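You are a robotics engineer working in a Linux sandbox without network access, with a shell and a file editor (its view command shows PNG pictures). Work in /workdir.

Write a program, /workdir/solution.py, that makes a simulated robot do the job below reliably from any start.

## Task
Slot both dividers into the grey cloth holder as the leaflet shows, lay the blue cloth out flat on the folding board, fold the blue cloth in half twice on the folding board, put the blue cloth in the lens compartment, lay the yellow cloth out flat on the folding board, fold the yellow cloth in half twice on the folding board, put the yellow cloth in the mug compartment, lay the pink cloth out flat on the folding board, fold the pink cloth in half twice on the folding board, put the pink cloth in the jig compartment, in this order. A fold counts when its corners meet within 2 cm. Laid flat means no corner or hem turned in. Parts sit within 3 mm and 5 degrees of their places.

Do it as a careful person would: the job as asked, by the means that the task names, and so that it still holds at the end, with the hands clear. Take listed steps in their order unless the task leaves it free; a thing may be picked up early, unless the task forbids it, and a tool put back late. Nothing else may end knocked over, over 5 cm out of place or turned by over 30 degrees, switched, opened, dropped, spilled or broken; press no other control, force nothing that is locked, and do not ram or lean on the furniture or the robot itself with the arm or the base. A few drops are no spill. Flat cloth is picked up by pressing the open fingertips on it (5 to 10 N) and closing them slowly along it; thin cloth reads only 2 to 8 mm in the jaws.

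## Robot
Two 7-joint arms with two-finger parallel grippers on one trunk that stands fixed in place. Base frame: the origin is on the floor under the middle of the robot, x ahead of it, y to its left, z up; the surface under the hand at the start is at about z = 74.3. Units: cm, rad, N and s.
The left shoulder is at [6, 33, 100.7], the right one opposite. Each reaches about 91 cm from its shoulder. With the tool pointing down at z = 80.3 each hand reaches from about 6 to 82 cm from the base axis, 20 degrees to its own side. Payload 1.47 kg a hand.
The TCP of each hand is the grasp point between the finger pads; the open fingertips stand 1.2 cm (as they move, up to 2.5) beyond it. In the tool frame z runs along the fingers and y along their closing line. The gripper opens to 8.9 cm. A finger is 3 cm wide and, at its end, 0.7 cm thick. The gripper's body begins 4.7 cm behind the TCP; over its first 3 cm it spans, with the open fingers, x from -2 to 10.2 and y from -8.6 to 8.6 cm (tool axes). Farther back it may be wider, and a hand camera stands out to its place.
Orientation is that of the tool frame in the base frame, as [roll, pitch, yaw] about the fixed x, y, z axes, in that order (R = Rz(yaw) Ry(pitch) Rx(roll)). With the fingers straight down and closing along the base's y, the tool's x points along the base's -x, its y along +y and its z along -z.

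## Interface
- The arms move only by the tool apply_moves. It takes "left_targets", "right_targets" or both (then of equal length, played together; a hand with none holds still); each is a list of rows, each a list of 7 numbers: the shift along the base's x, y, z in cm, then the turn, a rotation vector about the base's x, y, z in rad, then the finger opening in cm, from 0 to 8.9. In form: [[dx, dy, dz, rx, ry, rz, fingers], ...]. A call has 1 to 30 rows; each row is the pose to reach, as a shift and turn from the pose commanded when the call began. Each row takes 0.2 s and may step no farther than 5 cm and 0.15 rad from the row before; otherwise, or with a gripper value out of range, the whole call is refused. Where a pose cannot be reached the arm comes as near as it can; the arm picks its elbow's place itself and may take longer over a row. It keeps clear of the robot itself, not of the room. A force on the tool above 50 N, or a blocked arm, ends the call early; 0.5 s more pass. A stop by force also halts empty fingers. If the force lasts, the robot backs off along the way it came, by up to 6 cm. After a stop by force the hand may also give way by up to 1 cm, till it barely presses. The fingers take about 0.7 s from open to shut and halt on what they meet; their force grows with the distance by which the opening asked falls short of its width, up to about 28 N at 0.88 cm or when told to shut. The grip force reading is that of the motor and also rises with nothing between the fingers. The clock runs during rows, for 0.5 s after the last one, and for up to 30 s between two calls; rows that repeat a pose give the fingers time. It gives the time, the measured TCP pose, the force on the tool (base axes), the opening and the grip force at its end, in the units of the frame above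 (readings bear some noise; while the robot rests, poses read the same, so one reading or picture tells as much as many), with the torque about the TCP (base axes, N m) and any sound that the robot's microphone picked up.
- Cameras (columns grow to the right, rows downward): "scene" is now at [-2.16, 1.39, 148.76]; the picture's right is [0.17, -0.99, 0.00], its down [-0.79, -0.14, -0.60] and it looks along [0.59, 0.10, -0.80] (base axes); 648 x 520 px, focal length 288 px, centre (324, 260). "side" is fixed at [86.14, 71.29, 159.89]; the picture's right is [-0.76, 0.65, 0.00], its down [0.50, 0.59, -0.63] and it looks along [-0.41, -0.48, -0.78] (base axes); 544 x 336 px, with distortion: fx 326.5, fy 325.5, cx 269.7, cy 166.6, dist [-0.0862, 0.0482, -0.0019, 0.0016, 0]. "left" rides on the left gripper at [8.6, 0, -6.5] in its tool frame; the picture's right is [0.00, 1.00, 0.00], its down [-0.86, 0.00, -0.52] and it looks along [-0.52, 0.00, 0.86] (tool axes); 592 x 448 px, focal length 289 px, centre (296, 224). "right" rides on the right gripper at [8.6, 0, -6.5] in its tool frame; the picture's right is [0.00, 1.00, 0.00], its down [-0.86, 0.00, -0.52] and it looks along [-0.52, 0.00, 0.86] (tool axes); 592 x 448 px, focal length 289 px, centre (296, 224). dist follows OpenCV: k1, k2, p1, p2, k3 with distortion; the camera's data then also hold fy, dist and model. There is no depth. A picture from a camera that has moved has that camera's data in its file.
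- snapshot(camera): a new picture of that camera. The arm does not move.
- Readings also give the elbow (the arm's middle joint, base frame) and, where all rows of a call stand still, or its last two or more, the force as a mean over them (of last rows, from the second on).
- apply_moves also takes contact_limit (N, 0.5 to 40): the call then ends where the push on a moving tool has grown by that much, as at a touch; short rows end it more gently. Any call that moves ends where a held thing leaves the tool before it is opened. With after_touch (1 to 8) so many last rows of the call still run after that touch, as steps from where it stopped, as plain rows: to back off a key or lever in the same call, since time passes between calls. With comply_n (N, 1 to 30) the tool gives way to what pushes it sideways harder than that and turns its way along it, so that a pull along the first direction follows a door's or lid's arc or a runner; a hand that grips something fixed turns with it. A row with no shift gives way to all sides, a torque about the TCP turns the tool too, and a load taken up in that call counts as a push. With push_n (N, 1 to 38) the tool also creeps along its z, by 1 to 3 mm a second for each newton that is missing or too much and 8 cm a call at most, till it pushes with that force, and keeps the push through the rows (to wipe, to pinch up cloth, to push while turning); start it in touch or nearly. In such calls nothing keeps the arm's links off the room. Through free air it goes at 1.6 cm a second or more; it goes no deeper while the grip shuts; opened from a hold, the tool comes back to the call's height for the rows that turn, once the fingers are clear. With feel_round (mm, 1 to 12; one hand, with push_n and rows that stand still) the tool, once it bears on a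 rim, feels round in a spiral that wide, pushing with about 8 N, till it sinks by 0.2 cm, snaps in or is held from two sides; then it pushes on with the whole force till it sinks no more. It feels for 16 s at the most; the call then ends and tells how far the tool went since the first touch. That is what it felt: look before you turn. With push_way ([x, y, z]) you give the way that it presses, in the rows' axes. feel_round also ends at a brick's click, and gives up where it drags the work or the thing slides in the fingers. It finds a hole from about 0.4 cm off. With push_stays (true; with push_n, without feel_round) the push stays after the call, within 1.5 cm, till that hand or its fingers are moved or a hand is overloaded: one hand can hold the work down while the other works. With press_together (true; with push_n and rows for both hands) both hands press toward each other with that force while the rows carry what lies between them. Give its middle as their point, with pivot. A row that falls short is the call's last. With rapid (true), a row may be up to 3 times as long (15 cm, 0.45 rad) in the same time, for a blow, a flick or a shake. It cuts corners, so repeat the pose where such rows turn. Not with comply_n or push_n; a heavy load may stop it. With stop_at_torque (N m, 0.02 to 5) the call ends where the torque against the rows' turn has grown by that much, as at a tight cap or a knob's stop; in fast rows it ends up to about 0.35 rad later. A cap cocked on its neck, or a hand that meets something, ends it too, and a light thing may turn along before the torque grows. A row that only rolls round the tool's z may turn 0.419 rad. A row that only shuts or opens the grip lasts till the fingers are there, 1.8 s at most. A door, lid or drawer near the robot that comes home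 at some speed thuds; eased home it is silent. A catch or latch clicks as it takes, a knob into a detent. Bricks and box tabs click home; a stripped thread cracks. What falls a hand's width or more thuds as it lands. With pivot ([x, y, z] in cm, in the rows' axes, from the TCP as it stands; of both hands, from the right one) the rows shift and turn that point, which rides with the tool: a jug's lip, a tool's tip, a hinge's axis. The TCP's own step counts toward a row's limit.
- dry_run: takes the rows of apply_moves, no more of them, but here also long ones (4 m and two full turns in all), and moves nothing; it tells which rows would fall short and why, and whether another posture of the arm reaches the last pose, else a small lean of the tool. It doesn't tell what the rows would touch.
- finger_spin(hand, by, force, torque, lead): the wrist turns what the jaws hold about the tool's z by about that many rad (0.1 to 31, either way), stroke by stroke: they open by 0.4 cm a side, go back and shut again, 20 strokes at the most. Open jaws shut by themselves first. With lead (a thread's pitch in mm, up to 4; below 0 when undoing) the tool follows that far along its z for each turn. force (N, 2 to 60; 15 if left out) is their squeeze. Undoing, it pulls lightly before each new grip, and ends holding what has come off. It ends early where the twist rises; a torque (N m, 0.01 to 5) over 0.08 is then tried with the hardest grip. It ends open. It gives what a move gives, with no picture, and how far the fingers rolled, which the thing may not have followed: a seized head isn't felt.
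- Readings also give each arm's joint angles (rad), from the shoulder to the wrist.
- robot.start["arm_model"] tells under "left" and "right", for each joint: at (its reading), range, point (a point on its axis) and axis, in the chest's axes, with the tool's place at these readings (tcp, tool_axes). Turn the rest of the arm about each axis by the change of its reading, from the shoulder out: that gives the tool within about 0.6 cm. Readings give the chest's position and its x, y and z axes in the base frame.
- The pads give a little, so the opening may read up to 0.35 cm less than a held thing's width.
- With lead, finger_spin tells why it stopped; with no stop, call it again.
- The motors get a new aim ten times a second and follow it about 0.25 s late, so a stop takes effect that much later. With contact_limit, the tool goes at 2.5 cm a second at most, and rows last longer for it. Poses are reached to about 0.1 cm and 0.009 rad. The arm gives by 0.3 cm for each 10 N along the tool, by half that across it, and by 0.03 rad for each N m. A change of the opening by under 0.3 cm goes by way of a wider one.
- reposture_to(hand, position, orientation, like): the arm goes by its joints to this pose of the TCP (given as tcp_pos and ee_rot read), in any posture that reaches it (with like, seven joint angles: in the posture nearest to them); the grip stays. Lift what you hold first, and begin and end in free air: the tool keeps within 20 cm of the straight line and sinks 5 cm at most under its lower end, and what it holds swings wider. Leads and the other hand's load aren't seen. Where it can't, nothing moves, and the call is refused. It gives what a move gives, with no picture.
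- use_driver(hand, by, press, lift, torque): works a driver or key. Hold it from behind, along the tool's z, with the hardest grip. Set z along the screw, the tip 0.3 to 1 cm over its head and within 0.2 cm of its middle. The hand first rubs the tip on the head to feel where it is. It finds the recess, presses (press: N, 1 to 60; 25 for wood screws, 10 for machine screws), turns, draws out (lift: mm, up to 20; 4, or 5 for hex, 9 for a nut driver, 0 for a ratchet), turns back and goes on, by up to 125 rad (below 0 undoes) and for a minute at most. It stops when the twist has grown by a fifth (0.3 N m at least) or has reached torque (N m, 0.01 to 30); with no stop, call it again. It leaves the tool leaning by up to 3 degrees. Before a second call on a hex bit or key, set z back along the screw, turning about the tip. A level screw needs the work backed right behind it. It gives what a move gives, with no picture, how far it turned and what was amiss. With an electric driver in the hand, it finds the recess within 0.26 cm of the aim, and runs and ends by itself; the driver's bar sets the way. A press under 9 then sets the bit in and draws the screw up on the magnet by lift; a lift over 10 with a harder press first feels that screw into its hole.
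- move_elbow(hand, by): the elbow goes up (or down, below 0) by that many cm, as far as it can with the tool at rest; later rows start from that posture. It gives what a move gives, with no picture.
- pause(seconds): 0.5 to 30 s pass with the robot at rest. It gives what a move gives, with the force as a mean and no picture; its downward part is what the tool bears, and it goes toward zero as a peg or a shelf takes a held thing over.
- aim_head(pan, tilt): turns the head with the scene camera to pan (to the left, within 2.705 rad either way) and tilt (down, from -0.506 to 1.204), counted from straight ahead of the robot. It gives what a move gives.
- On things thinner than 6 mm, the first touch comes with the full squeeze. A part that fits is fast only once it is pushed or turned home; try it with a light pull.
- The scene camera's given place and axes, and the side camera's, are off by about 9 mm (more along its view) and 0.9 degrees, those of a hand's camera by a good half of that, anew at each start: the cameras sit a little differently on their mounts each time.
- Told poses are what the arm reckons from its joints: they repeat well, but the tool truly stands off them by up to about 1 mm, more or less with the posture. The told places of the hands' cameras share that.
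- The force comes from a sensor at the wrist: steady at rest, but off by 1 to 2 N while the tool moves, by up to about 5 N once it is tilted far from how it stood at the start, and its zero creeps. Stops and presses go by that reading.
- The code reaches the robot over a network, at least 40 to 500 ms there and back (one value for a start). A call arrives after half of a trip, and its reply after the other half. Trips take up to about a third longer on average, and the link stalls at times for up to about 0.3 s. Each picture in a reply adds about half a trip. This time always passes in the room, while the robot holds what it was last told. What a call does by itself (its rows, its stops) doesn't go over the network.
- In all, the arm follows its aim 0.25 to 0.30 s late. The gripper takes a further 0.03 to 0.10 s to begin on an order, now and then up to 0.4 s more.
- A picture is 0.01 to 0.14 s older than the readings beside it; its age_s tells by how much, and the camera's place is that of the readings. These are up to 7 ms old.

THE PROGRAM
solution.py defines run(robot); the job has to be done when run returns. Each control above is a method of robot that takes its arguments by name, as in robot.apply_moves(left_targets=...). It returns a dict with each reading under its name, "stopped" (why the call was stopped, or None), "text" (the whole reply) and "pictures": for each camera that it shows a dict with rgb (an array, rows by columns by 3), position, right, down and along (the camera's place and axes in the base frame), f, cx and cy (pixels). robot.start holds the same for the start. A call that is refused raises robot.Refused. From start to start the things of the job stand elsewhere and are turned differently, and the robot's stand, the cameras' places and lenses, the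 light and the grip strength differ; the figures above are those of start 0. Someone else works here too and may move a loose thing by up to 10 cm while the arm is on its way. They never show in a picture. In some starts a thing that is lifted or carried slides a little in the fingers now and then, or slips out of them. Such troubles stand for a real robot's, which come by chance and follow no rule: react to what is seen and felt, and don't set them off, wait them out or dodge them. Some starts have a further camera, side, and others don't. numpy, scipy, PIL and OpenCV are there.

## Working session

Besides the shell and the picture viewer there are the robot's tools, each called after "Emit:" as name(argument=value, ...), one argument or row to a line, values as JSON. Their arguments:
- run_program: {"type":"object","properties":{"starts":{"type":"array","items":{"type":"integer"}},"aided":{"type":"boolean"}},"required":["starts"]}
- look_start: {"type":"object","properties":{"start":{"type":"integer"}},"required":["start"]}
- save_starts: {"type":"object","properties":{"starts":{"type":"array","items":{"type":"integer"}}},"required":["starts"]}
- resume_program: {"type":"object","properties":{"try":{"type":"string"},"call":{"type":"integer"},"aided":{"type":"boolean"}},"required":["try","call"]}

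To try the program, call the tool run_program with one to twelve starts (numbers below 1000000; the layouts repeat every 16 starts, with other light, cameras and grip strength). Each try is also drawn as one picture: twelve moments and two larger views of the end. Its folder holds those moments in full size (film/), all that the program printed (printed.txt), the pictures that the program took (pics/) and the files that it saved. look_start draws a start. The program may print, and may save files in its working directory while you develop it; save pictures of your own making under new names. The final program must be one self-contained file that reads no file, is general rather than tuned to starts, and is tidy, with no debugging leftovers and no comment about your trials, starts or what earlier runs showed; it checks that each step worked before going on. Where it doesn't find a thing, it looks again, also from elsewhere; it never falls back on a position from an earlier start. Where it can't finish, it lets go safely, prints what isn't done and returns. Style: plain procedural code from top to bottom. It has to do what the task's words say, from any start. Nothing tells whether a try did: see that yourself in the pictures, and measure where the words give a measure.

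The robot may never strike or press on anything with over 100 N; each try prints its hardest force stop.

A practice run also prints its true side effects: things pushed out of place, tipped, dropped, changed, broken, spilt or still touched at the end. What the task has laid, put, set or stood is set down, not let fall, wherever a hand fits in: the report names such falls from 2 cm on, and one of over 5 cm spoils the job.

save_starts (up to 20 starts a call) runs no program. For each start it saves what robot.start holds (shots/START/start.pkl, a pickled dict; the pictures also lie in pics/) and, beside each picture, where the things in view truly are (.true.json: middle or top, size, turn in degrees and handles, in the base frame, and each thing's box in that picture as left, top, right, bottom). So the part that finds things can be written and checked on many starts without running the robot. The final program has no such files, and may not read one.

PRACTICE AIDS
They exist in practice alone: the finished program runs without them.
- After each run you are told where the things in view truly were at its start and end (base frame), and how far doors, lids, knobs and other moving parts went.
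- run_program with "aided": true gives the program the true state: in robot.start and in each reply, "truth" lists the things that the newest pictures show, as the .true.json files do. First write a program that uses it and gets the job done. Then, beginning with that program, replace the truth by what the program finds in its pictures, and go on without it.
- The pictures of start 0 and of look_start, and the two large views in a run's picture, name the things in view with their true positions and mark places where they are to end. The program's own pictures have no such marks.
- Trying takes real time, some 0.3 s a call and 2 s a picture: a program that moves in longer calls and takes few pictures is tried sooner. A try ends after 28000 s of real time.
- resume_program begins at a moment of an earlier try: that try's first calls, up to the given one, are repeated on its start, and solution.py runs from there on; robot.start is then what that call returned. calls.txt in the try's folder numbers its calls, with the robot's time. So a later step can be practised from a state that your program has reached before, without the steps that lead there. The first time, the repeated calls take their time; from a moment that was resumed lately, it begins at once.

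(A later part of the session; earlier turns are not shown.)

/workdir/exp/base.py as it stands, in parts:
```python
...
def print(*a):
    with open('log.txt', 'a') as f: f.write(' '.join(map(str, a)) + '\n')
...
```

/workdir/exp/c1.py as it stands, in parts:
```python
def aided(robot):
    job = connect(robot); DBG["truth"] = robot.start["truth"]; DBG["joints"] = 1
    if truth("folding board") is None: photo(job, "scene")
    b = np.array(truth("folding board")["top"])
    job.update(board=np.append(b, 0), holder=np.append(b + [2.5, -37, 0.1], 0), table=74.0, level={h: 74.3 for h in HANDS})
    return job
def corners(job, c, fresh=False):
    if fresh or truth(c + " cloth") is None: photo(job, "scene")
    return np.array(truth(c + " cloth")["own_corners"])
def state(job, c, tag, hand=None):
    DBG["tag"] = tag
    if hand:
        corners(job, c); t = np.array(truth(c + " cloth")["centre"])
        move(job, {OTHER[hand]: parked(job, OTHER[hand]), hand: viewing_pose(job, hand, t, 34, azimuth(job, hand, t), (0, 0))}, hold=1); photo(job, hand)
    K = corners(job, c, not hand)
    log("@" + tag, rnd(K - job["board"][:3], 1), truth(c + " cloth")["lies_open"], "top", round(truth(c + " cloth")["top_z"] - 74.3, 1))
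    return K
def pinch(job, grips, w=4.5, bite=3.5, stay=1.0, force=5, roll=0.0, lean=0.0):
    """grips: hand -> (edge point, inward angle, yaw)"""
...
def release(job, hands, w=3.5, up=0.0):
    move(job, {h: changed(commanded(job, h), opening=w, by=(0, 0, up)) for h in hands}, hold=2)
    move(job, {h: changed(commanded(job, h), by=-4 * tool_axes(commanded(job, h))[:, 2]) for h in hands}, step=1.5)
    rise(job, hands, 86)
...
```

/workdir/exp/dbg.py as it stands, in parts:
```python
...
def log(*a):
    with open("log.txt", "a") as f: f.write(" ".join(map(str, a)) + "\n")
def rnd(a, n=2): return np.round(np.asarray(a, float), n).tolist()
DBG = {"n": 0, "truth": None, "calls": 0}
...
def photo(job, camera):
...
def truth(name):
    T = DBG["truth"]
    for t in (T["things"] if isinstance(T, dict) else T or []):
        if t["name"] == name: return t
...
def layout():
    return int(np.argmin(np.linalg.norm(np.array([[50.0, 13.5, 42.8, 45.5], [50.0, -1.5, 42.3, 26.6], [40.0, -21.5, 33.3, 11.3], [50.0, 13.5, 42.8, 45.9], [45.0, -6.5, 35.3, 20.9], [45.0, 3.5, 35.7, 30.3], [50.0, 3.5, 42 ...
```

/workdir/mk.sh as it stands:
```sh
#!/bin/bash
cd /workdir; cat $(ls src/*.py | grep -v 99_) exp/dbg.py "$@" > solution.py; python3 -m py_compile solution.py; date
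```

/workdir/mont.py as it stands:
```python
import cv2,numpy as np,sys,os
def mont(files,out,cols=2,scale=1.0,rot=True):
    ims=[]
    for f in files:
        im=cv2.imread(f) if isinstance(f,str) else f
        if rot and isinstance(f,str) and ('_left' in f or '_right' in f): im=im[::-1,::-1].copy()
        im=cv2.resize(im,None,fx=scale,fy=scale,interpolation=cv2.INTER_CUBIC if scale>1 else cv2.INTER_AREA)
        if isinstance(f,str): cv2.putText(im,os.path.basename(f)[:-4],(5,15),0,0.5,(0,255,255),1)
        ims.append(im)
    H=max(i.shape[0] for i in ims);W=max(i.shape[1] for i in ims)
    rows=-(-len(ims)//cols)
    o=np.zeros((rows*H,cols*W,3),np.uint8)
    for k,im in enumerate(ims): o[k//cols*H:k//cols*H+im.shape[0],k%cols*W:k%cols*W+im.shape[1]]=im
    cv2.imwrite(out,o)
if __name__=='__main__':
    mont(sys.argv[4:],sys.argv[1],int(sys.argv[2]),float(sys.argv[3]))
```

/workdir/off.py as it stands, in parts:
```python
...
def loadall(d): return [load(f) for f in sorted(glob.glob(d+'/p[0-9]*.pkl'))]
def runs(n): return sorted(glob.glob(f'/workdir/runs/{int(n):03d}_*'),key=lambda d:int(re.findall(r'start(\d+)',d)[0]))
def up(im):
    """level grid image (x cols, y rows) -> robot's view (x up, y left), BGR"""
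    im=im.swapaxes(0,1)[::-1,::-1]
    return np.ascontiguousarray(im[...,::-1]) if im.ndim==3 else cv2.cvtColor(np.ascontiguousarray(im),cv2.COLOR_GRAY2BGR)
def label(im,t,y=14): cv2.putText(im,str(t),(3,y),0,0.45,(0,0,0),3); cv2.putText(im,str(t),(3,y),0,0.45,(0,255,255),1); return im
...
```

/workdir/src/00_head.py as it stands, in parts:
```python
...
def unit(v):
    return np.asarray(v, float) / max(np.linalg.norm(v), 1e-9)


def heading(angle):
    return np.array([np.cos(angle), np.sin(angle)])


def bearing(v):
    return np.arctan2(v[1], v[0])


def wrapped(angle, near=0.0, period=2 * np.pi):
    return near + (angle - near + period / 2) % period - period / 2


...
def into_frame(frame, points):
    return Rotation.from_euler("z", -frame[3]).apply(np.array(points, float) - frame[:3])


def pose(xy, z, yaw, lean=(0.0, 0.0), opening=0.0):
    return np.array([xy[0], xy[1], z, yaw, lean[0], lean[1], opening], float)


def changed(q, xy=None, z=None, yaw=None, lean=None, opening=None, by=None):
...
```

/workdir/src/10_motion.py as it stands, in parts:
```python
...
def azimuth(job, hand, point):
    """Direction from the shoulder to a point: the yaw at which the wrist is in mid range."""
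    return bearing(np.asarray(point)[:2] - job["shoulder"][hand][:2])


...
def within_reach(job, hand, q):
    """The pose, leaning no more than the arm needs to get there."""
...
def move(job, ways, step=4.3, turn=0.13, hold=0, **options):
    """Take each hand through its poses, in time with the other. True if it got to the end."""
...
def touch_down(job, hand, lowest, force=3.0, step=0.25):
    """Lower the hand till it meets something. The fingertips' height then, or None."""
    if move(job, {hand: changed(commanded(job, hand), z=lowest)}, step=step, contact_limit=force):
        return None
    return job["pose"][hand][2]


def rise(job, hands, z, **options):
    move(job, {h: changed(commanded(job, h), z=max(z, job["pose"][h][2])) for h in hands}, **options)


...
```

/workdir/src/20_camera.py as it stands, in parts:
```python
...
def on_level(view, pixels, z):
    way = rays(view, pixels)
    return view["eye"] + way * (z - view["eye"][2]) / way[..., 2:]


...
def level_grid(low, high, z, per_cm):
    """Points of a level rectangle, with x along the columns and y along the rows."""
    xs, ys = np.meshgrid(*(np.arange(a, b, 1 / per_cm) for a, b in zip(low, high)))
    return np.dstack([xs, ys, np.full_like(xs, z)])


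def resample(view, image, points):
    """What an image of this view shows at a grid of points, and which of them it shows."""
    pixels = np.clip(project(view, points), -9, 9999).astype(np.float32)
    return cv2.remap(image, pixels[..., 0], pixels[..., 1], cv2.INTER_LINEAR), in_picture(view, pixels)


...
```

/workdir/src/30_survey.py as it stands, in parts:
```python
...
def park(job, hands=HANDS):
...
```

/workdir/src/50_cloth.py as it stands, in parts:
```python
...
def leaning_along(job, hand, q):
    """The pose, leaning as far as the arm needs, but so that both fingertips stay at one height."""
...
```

Emit:
run_program(
  starts=[0,1,2,5,13,14],
  aided=true,
)

```text
start 0: the program ran to its end; ended at 130 s after 57 calls; force stops 0; side effects: none; picture: runs/013_start0/film.png
truly, at the start (base frame, cm): green divider middle [69.0, 13.5, 76.6], turned -90.0 degrees; orange divider middle [73.0, 13.5, 76.6], turned -90.0 degrees; blue cloth middle [42.8, 45.5, 75.4], its own corners [[47.9, 37.5, 75.8], [54.5, 53.0, 74.2], [35.3, 55.5, 74.1], [33.3, 38.0, 74.4]], 47% lying open; folding board top [50.0, 13.5, 74.3], turned 90.0 degrees; lens compartment top [43.9, -14.9, 74.4], turned 90.0 degrees; yellow cloth middle [54.8, 43.5, 75.5], its own corners [[49.5, 34.4, 74.1], [58.7, 34.6, 74.1], [60.0, 50.8, 74.1], [49.6, 49.2, 74.1]], 31% lying open; mug compartment top [43.9, -32.1, 74.4], turned 90.0 degrees; pink cloth middle [71.1, 47.4, 75.2], its own corners [[81.6, 38.5, 74.7], [78.9, 58.6, 74.1], [64.4, 56.0, 74.1], [61.1, 38.3, 74.1]], 51% lying open; jig compartment top [61.1, -14.9, 74.4], turned 90.0 degrees
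truly, at the end (base frame, cm): green divider middle [69.0, 13.5, 76.6], turned -90.0 degrees; orange divider middle [73.0, 13.5, 76.6], turned -90.0 degrees; blue cloth middle [40.4, 16.5, 75.9], its own corners [[43.6, 15.1, 74.4], [32.5, 14.0, 75.0], [43.9, 15.6, 74.4], [40.2, 6.4, 75.5]], 24% lying open; folding board top [50.0, 13.5, 74.3], turned 90.0 degrees; lens compartment top [43.9, -14.9, 74.4], turned 90.0 degrees; yellow cloth middle [54.7, 43.5, 75.5], its own corners [[50.6, 34.0, 74.1], [58.7, 34.6, 74.1], [60.0, 50.8, 74.1], [49.4, 49.1, 74.1]], 31% lying open; mug compartment top [43.9, -32.1, 74.4], turned 90.0 degrees; pink cloth middle [71.1, 47.4, 75.2], its own corners [[81.6, 38.5, 74.7], [78.9, 58.6, 74.1], [64.4, 56.0, 74.1], [61.1, 38.3, 74.1]], 51% lying open; jig compartment top [61.1, -14.9, 74.4], turned 90.0 degrees

start 1: the program ran to its end; ended at 108 s after 48 calls; force stops 0; side effects: none; picture: runs/013_start1/film.png
truly, at the start (base frame, cm): green divider middle [69.0, -1.5, 76.6], turned -90.0 degrees; orange divider middle [77.2, 0.7, 76.2], turned -89.0 degrees; blue cloth middle [42.3, 26.6, 75.4], its own corners [[49.4, 18.3, 74.1], [53.6, 33.0, 77.0], [33.2, 36.2, 74.1], [31.7, 15.2, 74.2]], 53% lying open; folding board top [50.0, -1.5, 74.3], turned 90.0 degrees; lens compartment top [43.9, -29.9, 74.4], turned 90.0 degrees; yellow cloth middle [54.8, 28.6, 75.5], its own corners [[49.1, 19.6, 74.1], [58.7, 19.6, 74.1], [60.0, 35.8, 74.1], [49.7, 34.2, 74.1]], 31% lying open; mug compartment top [43.9, -47.1, 74.4], turned 90.0 degrees; pink cloth middle [73.4, 33.4, 74.1], its own corners [[85.0, 18.2, 74.1], [88.5, 44.0, 74.2], [62.5, 47.7, 74.1], [59.8, 22.5, 76.7]], 100% lying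 open; jig compartment top [61.1, -29.9, 74.4], turned 90.0 degrees
truly, at the end (base frame, cm): green divider middle [69.0, -1.5, 76.6], turned -90.0 degrees; orange divider middle [77.2, 0.7, 76.2], turned -89.0 degrees; blue cloth middle [51.5, 10.6, 75.1], its own corners [[59.1, 10.1, 76.0], [37.1, 11.1, 74.6], [50.7, 9.5, 74.4], [58.4, 10.5, 74.4]], 48% lying open; folding board top [50.0, -1.5, 74.3], turned 90.0 degrees; lens compartment top [43.9, -29.9, 74.4], turned 90.0 degrees; yellow cloth middle [54.5, 28.5, 75.4], its own corners [[49.3, 19.2, 74.1], [58.1, 19.5, 74.1], [60.0, 35.8, 74.1], [49.6, 34.3, 74.2]], 33% lying open; mug compartment top [43.9, -47.1, 74.4], turned 90.0 degrees; pink cloth middle [73.4, 33.3, 74.1], its own corners [[85.0, 18.2, 74.1], [88.5, 44.0, 74.2], [62.5, 47.7, 74.1], [59.6, 22.4, 76.1]], 100% lying open; jig compartment top [61.1, -29.9, 74.4], turned 90.0 degrees

start 2: the program ran to its end; ended at 104 s after 48 calls; force stops 0; side effects: none; picture: runs/013_start2/film.png
truly, at the start (base frame, cm): green divider middle [59.0, -21.5, 76.6], turned -90.0 degrees; orange divider middle [63.0, -21.5, 76.6], turned -90.0 degrees; blue cloth middle [33.3, 11.3, 75.5], its own corners [[40.1, 2.5, 77.0], [45.5, 19.4, 74.2], [25.6, 20.7, 74.1], [27.1, 0.8, 74.3]], 44% lying open; folding board top [40.0, -21.5, 74.3], turned 90.0 degrees; lens compartment top [33.9, -49.9, 74.4], turned 90.0 degrees; yellow cloth middle [44.8, 8.5, 75.5], its own corners [[39.1, -0.5, 74.1], [48.6, -0.4, 74.1], [50.0, 15.8, 74.1], [39.6, 14.1, 74.1]], 31% lying open; mug compartment top [33.9, -67.1, 74.4], turned 90.0 degrees; pink cloth middle [63.1, 11.5, 74.2], its own corners [[75.2, -3.1, 74.1],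 [77.8, 22.6, 74.2], [51.7, 25.6, 74.1], [49.7, 0.0, 76.1]], 100% lying open; jig compartment top [51.1, -49.9, 74.4], turned 90.0 degrees; leaflet middle [75.1, -25.8, 87.3], turned -92.0 degrees
truly, at the end (base frame, cm): green divider middle [59.0, -21.5, 76.6], turned -90.0 degrees; orange divider middle [63.0, -21.5, 76.6], turned -90.0 degrees; blue cloth middle [29.9, -21.2, 75.3], its own corners [[38.7, -17.5, 74.6], [33.4, -22.1, 74.4], [24.5, -26.3, 74.4], [36.8, -16.7, 74.4]], 29% lying open; folding board top [40.0, -21.5, 74.3], turned 90.0 degrees; lens compartment top [33.9, -49.9, 74.4], turned 90.0 degrees; yellow cloth middle [44.7, 8.5, 75.4], its own corners [[39.4, -0.7, 74.1], [48.4, -0.3, 74.1], [50.0, 15.8, 74.1], [39.6, 14.2, 74.1]], 31% lying open; mug compartment top [33.9, -67.1, 74.4], turned 90.0 degrees; pink cloth middle [63.1, 11.5, 74.1], its own corners [[75.2, -3.1, 74.1], [77.8, 22.6, 74.2], [51.7, 25.6, 74.1], [49.3, 0.1, 75.2]], 100% lying open; jig compartment top [51.1, -49.9, 74.4], turned 90.0 degrees

start 5: the program ran to its end; ended at 116 s after 48 calls; force stops 2, the hardest at 52 N; side effects: none; picture: runs/013_start5/film.png
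truly, at the start (base frame, cm): green divider middle [64.0, 3.5, 76.6], turned -90.0 degrees; orange divider middle [68.0, 3.5, 76.6], turned -90.0 degrees; blue cloth middle [35.7, 30.3, 75.4], its own corners [[42.7, 25.4, 74.1], [43.9, 39.5, 76.7], [27.9, 39.1, 74.1], [29.2, 20.8, 74.1]], 44% lying open; folding board top [45.0, 3.5, 74.3], turned 90.0 degrees; lens compartment top [38.9, -24.9, 74.4], turned 90.0 degrees; yellow cloth middle [49.8, 33.5, 75.5], its own corners [[44.1, 24.5, 74.1], [53.7, 24.6, 74.1], [55.0, 40.8, 74.1], [44.6, 39.2, 74.1]], 31% lying open; mug compartment top [38.9, -42.1, 74.4], turned 90.0 degrees; pink cloth middle [65.0, 32.4, 75.5], its own corners [[60.4, 24.2, 74.1], [67.0, 21.6, 74.2], [68.9, 42.7, 74.3], [59.6, 39.9, 74.1]], 32% lying open; jig compartment top [56.1, -24.9, 74.4], turned 90.0 degrees; leaflet middle [82.9, -2.6, 87.3], turned -90.0 degrees
truly, at the end (base frame, cm): green divider middle [36.2, 12.6, 74.5], turned 58.0 degrees; orange divider middle [68.0, 2.9, 76.6], turned -90.0 degrees; blue cloth middle [48.0, -8.4, 75.1], its own corners [[43.2, -16.1, 74.1], [63.3, -4.6, 74.9], [55.7, -11.8, 74.4], [32.6, -8.7, 74.4]], 52% lying open; folding board top [45.0, 3.5, 74.3], turned 90.0 degrees; lens compartment top [38.9, -24.9, 74.4], turned 90.0 degrees; yellow cloth middle [49.7, 33.5, 75.4], its own corners [[45.4, 24.1, 74.1], [53.7, 24.5, 74.1], [55.0, 40.8, 74.1], [44.6, 39.2, 74.1]], 32% lying open; mug compartment top [38.9, -42.1, 74.4], turned 90.0 degrees; pink cloth middle [65.0, 32.4, 75.5], its own corners [[60.4, 24.2, 74.1], [67.0, 21.6, 74.2], [68.9, 42.7, 74.3], [59.6, 39.9, 74.1]], 32% lying open; jig compartment top [56.1, -24.9, 74.4], turned 90.0 degrees; leaflet middle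 [82.9, -2.6, 87.3], turned -90.0 degrees

start 13: the program ran to its end; ended at 110 s after 48 calls; force stops 1, the hardest at 64 N; side effects: none; picture: runs/013_start13/film.png
truly, at the start (base frame, cm): green divider middle [59.0, -31.5, 76.6], turned -90.0 degrees; orange divider middle [63.0, -31.5, 76.6], turned -90.0 degrees; blue cloth middle [34.0, 3.1, 75.6], its own corners [[41.7, -4.7, 76.8], [45.8, 12.1, 74.1], [25.0, 10.7, 75.1], [26.9, -10.1, 74.3]], 52% lying open; folding board top [40.0, -31.5, 74.3], turned 90.0 degrees; lens compartment top [33.9, -59.9, 74.4], turned 90.0 degrees; yellow cloth middle [44.8, -1.5, 75.5], its own corners [[39.0, -10.4, 74.1], [48.7, -10.4, 74.1], [50.0, 5.8, 74.1], [39.6, 4.2, 74.1]], 31% lying open; mug compartment top [33.9, -77.1, 74.4], turned 90.0 degrees; pink cloth middle [60.9, 2.4, 75.3], its own corners [[67.2, -5.4, 75.4], [72.3, 10.6, 74.1], [51.2, 9.8, 74.4], [50.9, -7.6, 74.1]], 48% lying open; jig compartment top [51.1, -59.9, 74.4], turned 90.0 degrees; leaflet middle [79.0, -22.8, 87.3], turned -83.0 degrees
truly, at the end (base frame, cm): green divider middle [59.0, -31.5, 76.6], turned -90.0 degrees; orange divider middle [63.0, -31.5, 76.6], turned -90.0 degrees; blue cloth middle [41.6, -20.6, 75.1], its own corners [[49.8, -22.4, 75.9], [27.2, -20.3, 74.4], [42.1, -21.7, 74.4], [49.1, -22.8, 74.4]], 45% lying open; folding board top [40.0, -31.5, 74.3], turned 90.0 degrees; lens compartment top [33.9, -59.9, 74.4], turned 90.0 degrees; yellow cloth middle [44.6, -1.5, 75.4], its own corners [[39.2, -10.6, 74.1], [48.1, -10.5, 74.1], [50.0, 5.8, 74.1], [39.6, 4.2, 74.1]], 32% lying open; mug compartment top [33.9, -77.1, 74.4], turned 90.0 degrees; pink cloth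 middle [60.9, 2.4, 75.3], its own corners [[67.2, -5.4, 75.4], [72.3, 10.6, 74.1], [51.2, 9.8, 74.4], [50.9, -7.6, 74.1]], 48% lying open; jig compartment top [51.1, -59.9, 74.4], turned 90.0 degrees

start 14: the program ran to its end; ended at 142 s after 57 calls; force stops 2, the hardest at 55 N; side effects: none; picture: runs/013_start14/film.png
truly, at the start (base frame, cm): green divider middle [69.0, 8.5, 76.6], turned -90.0 degrees; orange divider middle [73.0, 8.5, 76.6], turned -90.0 degrees; blue cloth middle [44.8, 41.0, 75.8], its own corners [[53.0, 32.8, 74.2], [53.5, 50.0, 76.5], [38.2, 51.1, 74.1], [38.3, 29.9, 74.1]], 46% lying open; folding board top [50.0, 8.5, 74.3], turned 90.0 degrees; lens compartment top [43.9, -19.9, 74.4], turned 90.0 degrees; yellow cloth middle [54.8, 38.5, 75.5], its own corners [[49.7, 29.2, 74.1], [58.7, 29.6, 74.1], [60.0, 45.8, 74.1], [49.6, 44.2, 74.1]], 31% lying open; mug compartment top [43.9, -37.1, 74.4], turned 90.0 degrees; pink cloth middle [73.5, 41.4, 74.1], its own corners [[89.7, 31.4, 74.1], [83.7, 56.6, 74.2], [58.4, 50.8, 75.1], [63.9, 26.1, 74.2]], 100% lying open; jig compartment top [61.1, -19.9, 74.4], turned 90.0 degrees
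truly, at the end (base frame, cm): green divider middle [69.0, 8.5, 76.6], turned -90.0 degrees; orange divider middle [73.0, 8.5, 76.6], turned -90.0 degrees; blue cloth middle [50.4, -3.8, 75.1], its own corners [[58.4, -10.7, 76.5], [66.2, -4.1, 74.4], [52.8, 2.5, 74.4], [36.0, -3.6, 74.4]], 41% lying open; folding board top [50.0, 8.5, 74.3], turned 90.0 degrees; lens compartment top [43.9, -19.9, 74.4], turned 90.0 degrees; yellow cloth middle [54.6, 38.1, 75.4], its own corners [[50.8, 28.3, 74.1], [59.4, 28.7, 74.1], [60.0, 45.8, 74.1], [48.6, 43.4, 74.1]], 34% lying open; mug compartment top [43.9, -37.1, 74.4], turned 90.0 degrees; pink cloth middle [73.5, 41.4, 74.1], its own corners [[89.7, 31.4, 74.1], [83.7, 56.6, 74.2], [58.3, 50.8, 74.2], [63.9, 26.1, 74.2]], 100% lying open; jig compartment top [61.1, -19.9, 74.4], turned 90.0 degrees
```

```bash
cd /workdir; cat > at.sh <<'E'
#!/bin/bash
for d in /workdir/runs/$1*; do echo "== $(basename $d)"; grep -hE "^@(${2:-})|!!" $d/log.txt | sed 's/^ *\(#[0-9]*\).*!!/\1 !!/; s/,//g; s/np.float64//g' | tr -d "'" | cut -c1-${3:-170}; done
E
chmod +x at.sh; ./at.sh 013 'pinch|half|laid'
cat > pics.py <<'E'
from off import *
# pics.py run tags cols px_per_cm half
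ims=[]; tags=sys.argv[2].split(','); cols=int(sys.argv[3]); k=float(sys.argv[4]); R=float(sys.argv[5])
for d in sum([runs(n) if n.isdigit() else glob.glob('/workdir/runs/'+n) for n in sys.argv[1].split(',')],[]):
    for p in loadall(d):
        if p['tag'] and any(p['tag'].startswith(t) for t in tags) and p['camera']!='scene':
            c=on_level(p,np.array([296,160.]),74.3)
            im=up(resample(p,p['rgb'],level_grid(c[:2]-R,c[:2]+R-1e-3,74.4,k))[0])
            ims.append(label(im,f"{d.split('start')[-1]} p{p['id']} {p['tag']}"))
mont(ims,'/workdir/view/a.png',cols,1); print(len(ims))
E
python3 pics.py 13 start,laid,dragged 6 6.5 20
```

```text
== 013_start0
@pinch [(left 0.15 (74.44))]
@pinch [(left 0.2 (74.22)) (right 0.24 (74.43))]
@half 10.232243987896005
@laid [[10.5 -13.1 0.8] [10.8 12.7 0.2] [-14.9 12.2 0.1] [-13.7 -11.0 0.1]] 1.0 top 1.0
@pinch [(left 0.24 (74.56)) (right 0.2 (74.49))]
@half 9.063262166012278
@laid [[-13.6 -8.8 1.5] [-12.8 10.1 1.7] [-4.3 3.3 0.1] [8.7 -9.0 1.4]] 0.54 top 3.1
@pinch [(left 0.71 (75.01)) (right 0.28 (74.47))]
@half 6.945459440117433
@laid [[-6.4 1.6 0.1] [-17.5 0.5 0.7] [-6.1 2.1 0.1] [-9.8 -7.1 1.2]] 0.24 top 4.9
== 013_start1
@pinch [(left 0.29 (74.29)) (right 0.29 (74.17))]
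@half 9.663526566050104
@laid [[10.7 -12.3 0.5] [10.4 13.7 0.1] [-14.2 11.8 0.7] [-13.9 -10.3 0.1]] 0.96 top 1.7
@pinch [(left 0.23 (74.46)) (right 0.17 (74.5))]
#25 !! stopped in row 8 (right hand): the held thing left the tool; the commanded pose is now the measured one
@half 12.68977968642959
@laid [[9.0 11.6 1.7] [-13.0 13.2 1.1] [0.6 11.1 0.1] [8.4 12.0 0.1]] 0.49 top 3.7
#34 !! left hand out of reach approached as far as the arm can: row 10 (row 10: the arm would meet the other arm; short by 0.3 cm and 0.017 rad)
@pinch [(left 0.0 (87.77)) (right 0.0 (85.38))]
@half 12.700823702507149
@laid [[9.1 11.6 1.7] [-12.9 12.6 0.3] [0.7 11.0 0.1] [8.4 12.0 0.1]] 0.48 top 3.7
== 013_start13
@pinch [(left 0.27 (74.32)) (right 0.16 (74.17))]
@half 9.826130714757408
@laid [[7.8 -9.7 0.1] [7.2 16.2 0.1] [-11.7 11.2 2.0] [-17.5 -8.2 -0.2]] 0.81 top 3.2
@pinch [(left 0.24 (74.44)) (right 0.19 (74.5))]
#26 !! stopped in row 8 (right hand): the held thing left the tool; the commanded pose is now the measured one
@half 10.806317405616571
@laid [[9.8 9.1 1.6] [-12.8 11.2 0.1] [2.1 9.8 0.1] [9.1 8.7 0.1]] 0.45 top 3.0
#34 !! left hand out of reach approached as far as the arm can: row 7 (row 7: the arm would meet the other arm; short by 1.4 cm and 0.035 rad)
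@pinch [(left 0.0 (88.48)) (right 0.0 (85.01))]
#40 !! stopped in row 7 (left hand): the force on the tool passed its limit at 64 N (the readings are from after the stop) (hand on the other arm); the commanded pose is 
@half 4.65086457322563
#43 !! stopped in row 5 (right hand): the arm was blocked (hand on the other arm); the commanded pose is now the measured one
#45 !! left hand out of reach approached as far as the arm can: row 3 (row 3: the arm is stretched; short by 1.4 cm and 0.0 rad)
@laid [[9.8 9.1 1.6] [-12.8 11.2 0.1] [2.1 9.8 0.1] [9.1 8.7 0.1]] 0.45 top 3.0
== 013_start14
@pinch [(left 0.25 (74.15))]
@pinch [(left 0.0 (74.16)) (right 0.25 (74.44))]
@half 12.72417681891995
@laid [[9.2 -19.0 2.2] [13.2 -9.9 0.1] [3.3 -6.1 0.1] [-12.9 -13.5 0.8]] 0.39 top 2.9
#28 !! stopped in row 15 (right hand): the force on the tool passed its limit at 55 N (the readings are from after the stop) (hand on the other arm); the commanded pose i
@pinch [(left 0.0 (79.86)) (right 0.0 (79.0))]
@half 12.669806395268282
@laid [[8.6 -19.0 2.2] [13.6 -10.1 0.1] [2.7 -6.1 0.1] [-13.7 -12.8 0.4]] 0.39 top 2.7
#43 !! stopped in row 15 (right hand): the force on the tool passed its limit at 50 N (the readings are from after the stop); the commanded pose is now the measured one
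@pinch [(left 0.0 (74.35)) (right 0.0 (78.92))]
@half 12.71618287698368
@laid [[8.4 -19.2 2.2] [16.2 -12.6 0.1] [2.8 -6.0 0.1] [-14.0 -12.1 0.1]] 0.41 top 2.6
== 013_start2
@pinch [(left 0.25 (74.35)) (right 0.25 (74.18))]
@half 9.343761124860949
@laid [[6.7 -14.8 0.1] [7.2 10.9 0.1] [-12.0 11.4 0.6] [-15.2 -11.9 0.2]] 0.86 top 2.4
@pinch [(left 0.2 (74.54)) (right 0.17 (74.45))]
#26 !! stopped in row 5 (right hand): the held thing left the tool; the commanded pose is now the measured one
@half 10.32842159787868
@laid [[8.8 6.3 2.3] [-13.5 11.5 0.9] [0.8 2.0 0.1] [4.5 17.7 -0.2]] 0.45 top 3.7
@pinch [(left 0.25 (75.4)) (right 0.25 (74.48))]
@half 8.670283395560862
@laid [[-1.3 4.0 0.3] [-6.6 -0.6 0.1] [-15.5 -4.8 0.1] [-3.2 4.8 0.1]] 0.29 top 3.5
== 013_start5
@pinch [(left 0.0 (74.33)) (right 0.15 (74.24))]
@half 12.666376143034341
@laid [[-1.8 -19.6 -0.2] [18.3 -8.1 0.6] [10.7 -15.3 0.1] [-12.6 -12.7 0.1]] 0.52 top 4.9
#19 !! stopped in row 15 (right hand): the force on the tool passed its limit at 52 N (the readings are from after the stop) (hand on the other arm); the commanded pose i
#21 !! stopped in row 7 (left hand): the held thing left the tool; the commanded pose is now the measured one
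@pinch [(left 0.0 (78.85)) (right 0.0 (77.1))]
@half 12.68103852473363
@laid [[-1.8 -19.6 -0.2] [18.3 -8.1 0.6] [10.7 -15.3 0.1] [-12.4 -12.2 0.1]] 0.52 top 4.9
#34 !! stopped in row 15 (right hand): the force on the tool passed its limit at 51 N (the readings are from after the stop) (hand on the other arm); the commanded pose i
@pinch [(left 1.4 (77.87)) (right 0.0 (78.68))]
@half 12.722037025041502
#43 !! stopped in row 25 (left hand): the held thing left the tool; the commanded pose is now the measured one
@laid [[-1.8 -19.6 -0.2] [18.3 -8.1 0.6] [10.7 -15.3 0.1] [-12.4 -12.2 0.1]] 0.52 top 4.9
26
```

View /workdir/view/a.png

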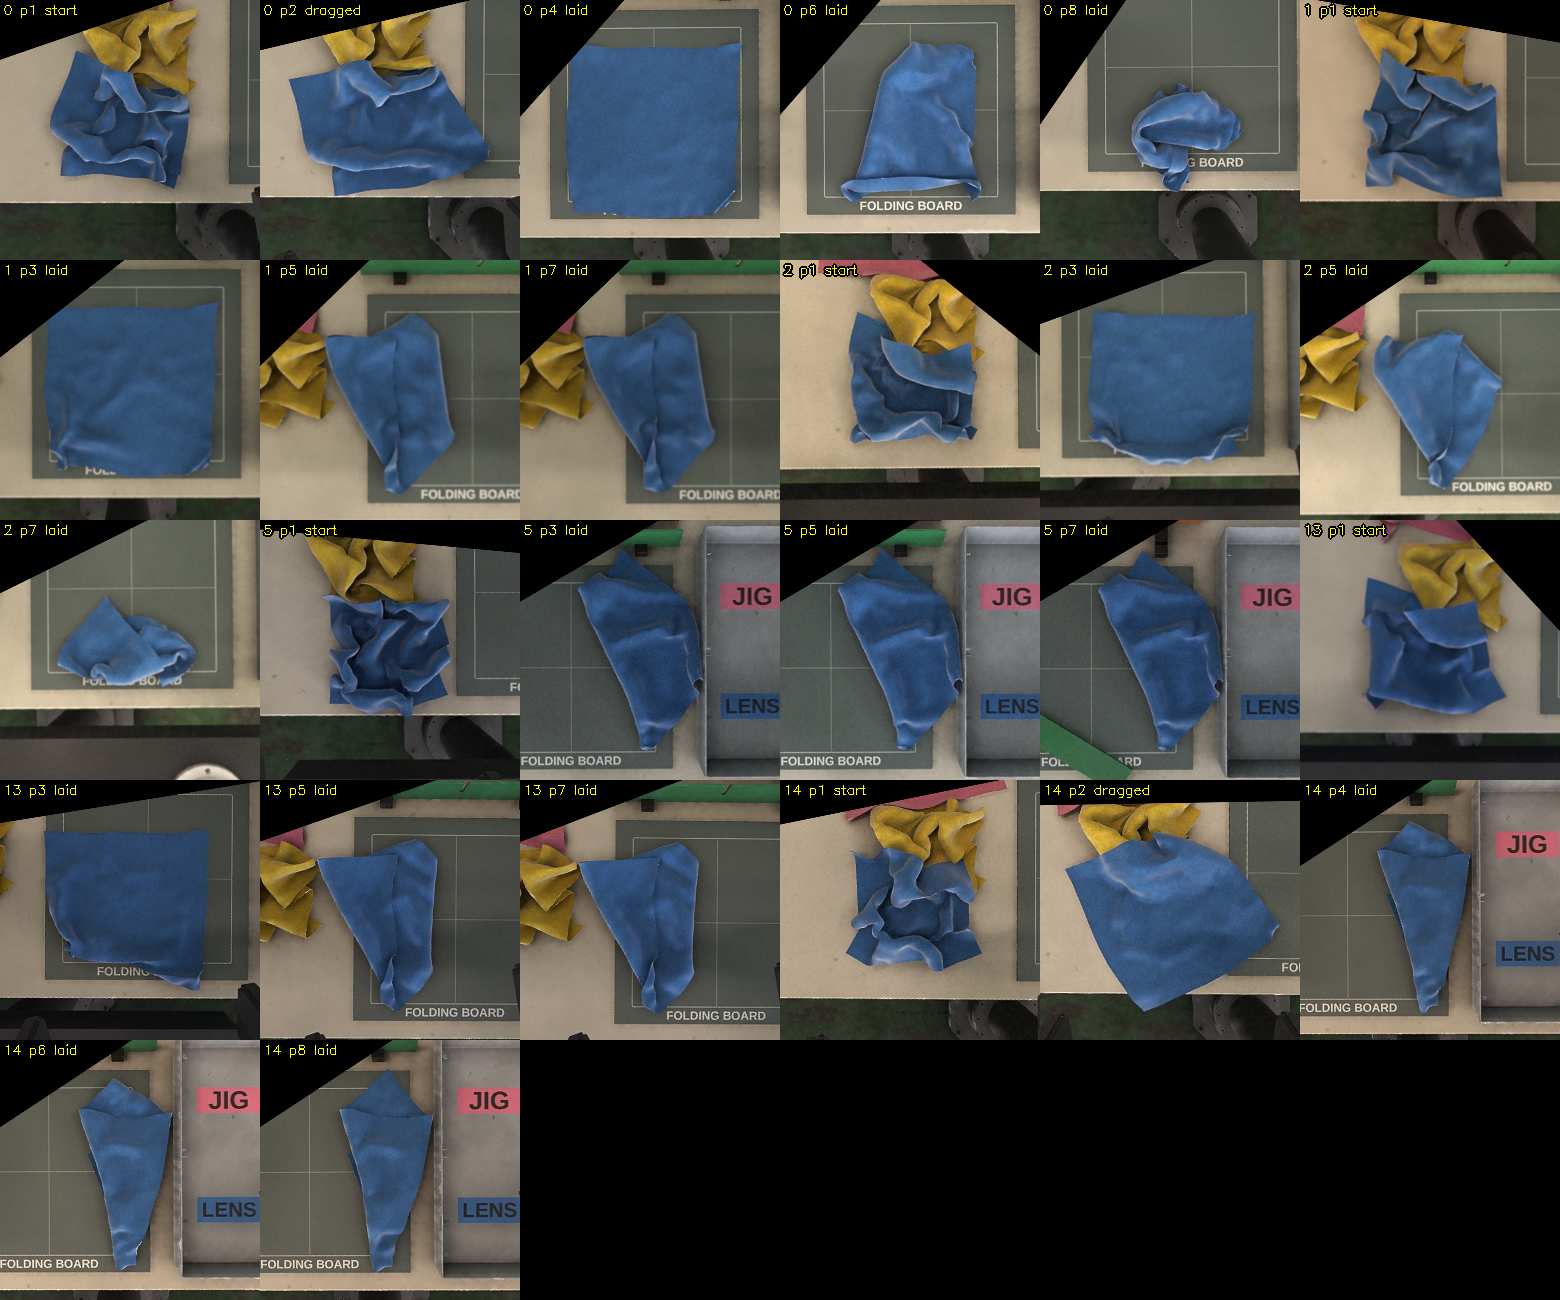

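```bash
cd /workdir
cat > exp/e8.py <<'E'
def pinch_tests(job, seed):
    c = "pink"; h = "left"
    V = [(bite, mode, stay, 5) for bite in (1.5, 2.2, 3.0) for mode in ("diag", "perp") for stay in (1, 0)] + [(5.0, "diag", 0, 5), (4.5, "par", 0, 5), (3, "par", 1, 5), (2.2, "diag", 1, 9)]
    V = V[seed::2]
    for n, (bite, mode, stay, force) in enumerate(V):
        K = corners(job, c); C = K.mean(0); i = [2, 1, 0][n % 3]
        a = bearing(C - K[i]); p = K[i].copy()
        if mode != "diag":
            a1, a2 = bearing(K[(i + 1) % 4] - K[i]), bearing(K[i - 1] - K[i])
            if abs(np.cos(a1)) > abs(np.cos(a2)): a1, a2 = a2, a1
            a = a1; p[:2] += 1.0 * heading(a2)
        yaw = wrapped(a + np.pi / 2, azimuth(job, h, p), np.pi)
        if leaning_along(job, h, pose(p, 74, yaw)) is None: log("@skip"); continue
        pinch(job, {h: (p, a, yaw)}, w=4.0, bite=bite, stay=stay, force=force)
        q = job["pose"][h].copy(); tag = f"{bite} {mode} s{stay} f{force}"
        DBG["tag"] = "A " + tag; photo(job, h)
        d = unit((C - K[i])[:2])
        move(job, {h: changed(q, by=(*3 * d, 6))}, step=1.5); DBG["tag"] = "B " + tag; photo(job, h)
        rel = into_frame(np.append(job["pose"][h][:3], a), corners(job, c)[i]); o = job["reply"]["left_opening"]
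        move(job, {h: changed(q, by=(0, 0, 0.5))}, step=1.5); release(job, [h]); DBG["tag"] = "C " + tag; photo(job, h)
        log("@T", tag, "open", o, "corner in hand", rnd(rel, 1), "after", rnd(into_frame(np.append(K[i], a), corners(job, c)[i]), 1))
def drags(job, L):
    b = job["board"]; h = "left"
    for c in ("blue", "yellow", "pink"):
        K = state(job, c, "start", h); C = np.array(truth(c + " cloth")["centre"])
        sx = -1 if c == "blue" or (c == "yellow" and L % 2) or c == "pink" else 1
        i = int(np.argmax((K - C)[:, :2] @ [sx, -1])); a = bearing(C - K[i])
        yaw = wrapped(a + np.pi / 2, azimuth(job, h, K[i]), np.pi)
        pinch(job, {h: (K[i], a, yaw)}, w=4, bite=3.5, stay=0)
        q = job["pose"][h].copy(); end = b[:2] + np.array([sx, -1]) * 11.5
        mid = b[:2] + ([0, 2] if c == "blue" else [-3 * sx, 6])
        way = [changed(q, by=(0, -1, 1.2)), changed(q, xy=mid, z=75.3), changed(q, xy=end, z=74.9, yaw=wrapped(bearing(b[:2] - end) + np.pi / 2, q[3], np.pi))]
        move(job, {h: [within_reach(job, h, w) for w in way]}, step=2); release(job, [h])
        K = state(job, c, "dragged", h)
        p = K[i][:2] + 3.5 * unit(b[:2] - K[i][:2])
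        move(job, {h: within_reach(job, h, pose(p, 77, yaw, opening=1.5))}); touch_down(job, h, 74, 2)
        move(job, {h: changed(job["pose"][h], by=(2 * sx, -2))}, step=0.5, push_n=[1.5, 3, 5][L % 3], push_way=[0, 0, -1]); rise(job, [h], 80)
        log("@slid", [1.5, 3, 5][L % 3], rnd(corners(job, c) - K, 1))
        if c == "pink": break
        park(job, ["left"]); C = np.array(truth(c + " cloth")["centre"])
        pinch(job, {"right": (C, np.pi / 2, 0)}, w=6, bite=3, stay=0); rise(job, ["right"], 98)
        t = job["holder"][:2] + [0, -8]
        move(job, {"right": [pose(t, 98, 0), pose(t, 82, 0), pose(t, 82, 0, opening=5), pose(t, 95, 0, opening=5)]})
def run(robot):
    job = aided(robot); L = layout(); park(job)
    if L in (2, 4): pinch_tests(job, L // 4)
    else: drags(job, L)
E
./mk.sh exp/c1.py exp/e8.py
```

```text
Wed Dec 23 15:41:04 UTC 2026
```

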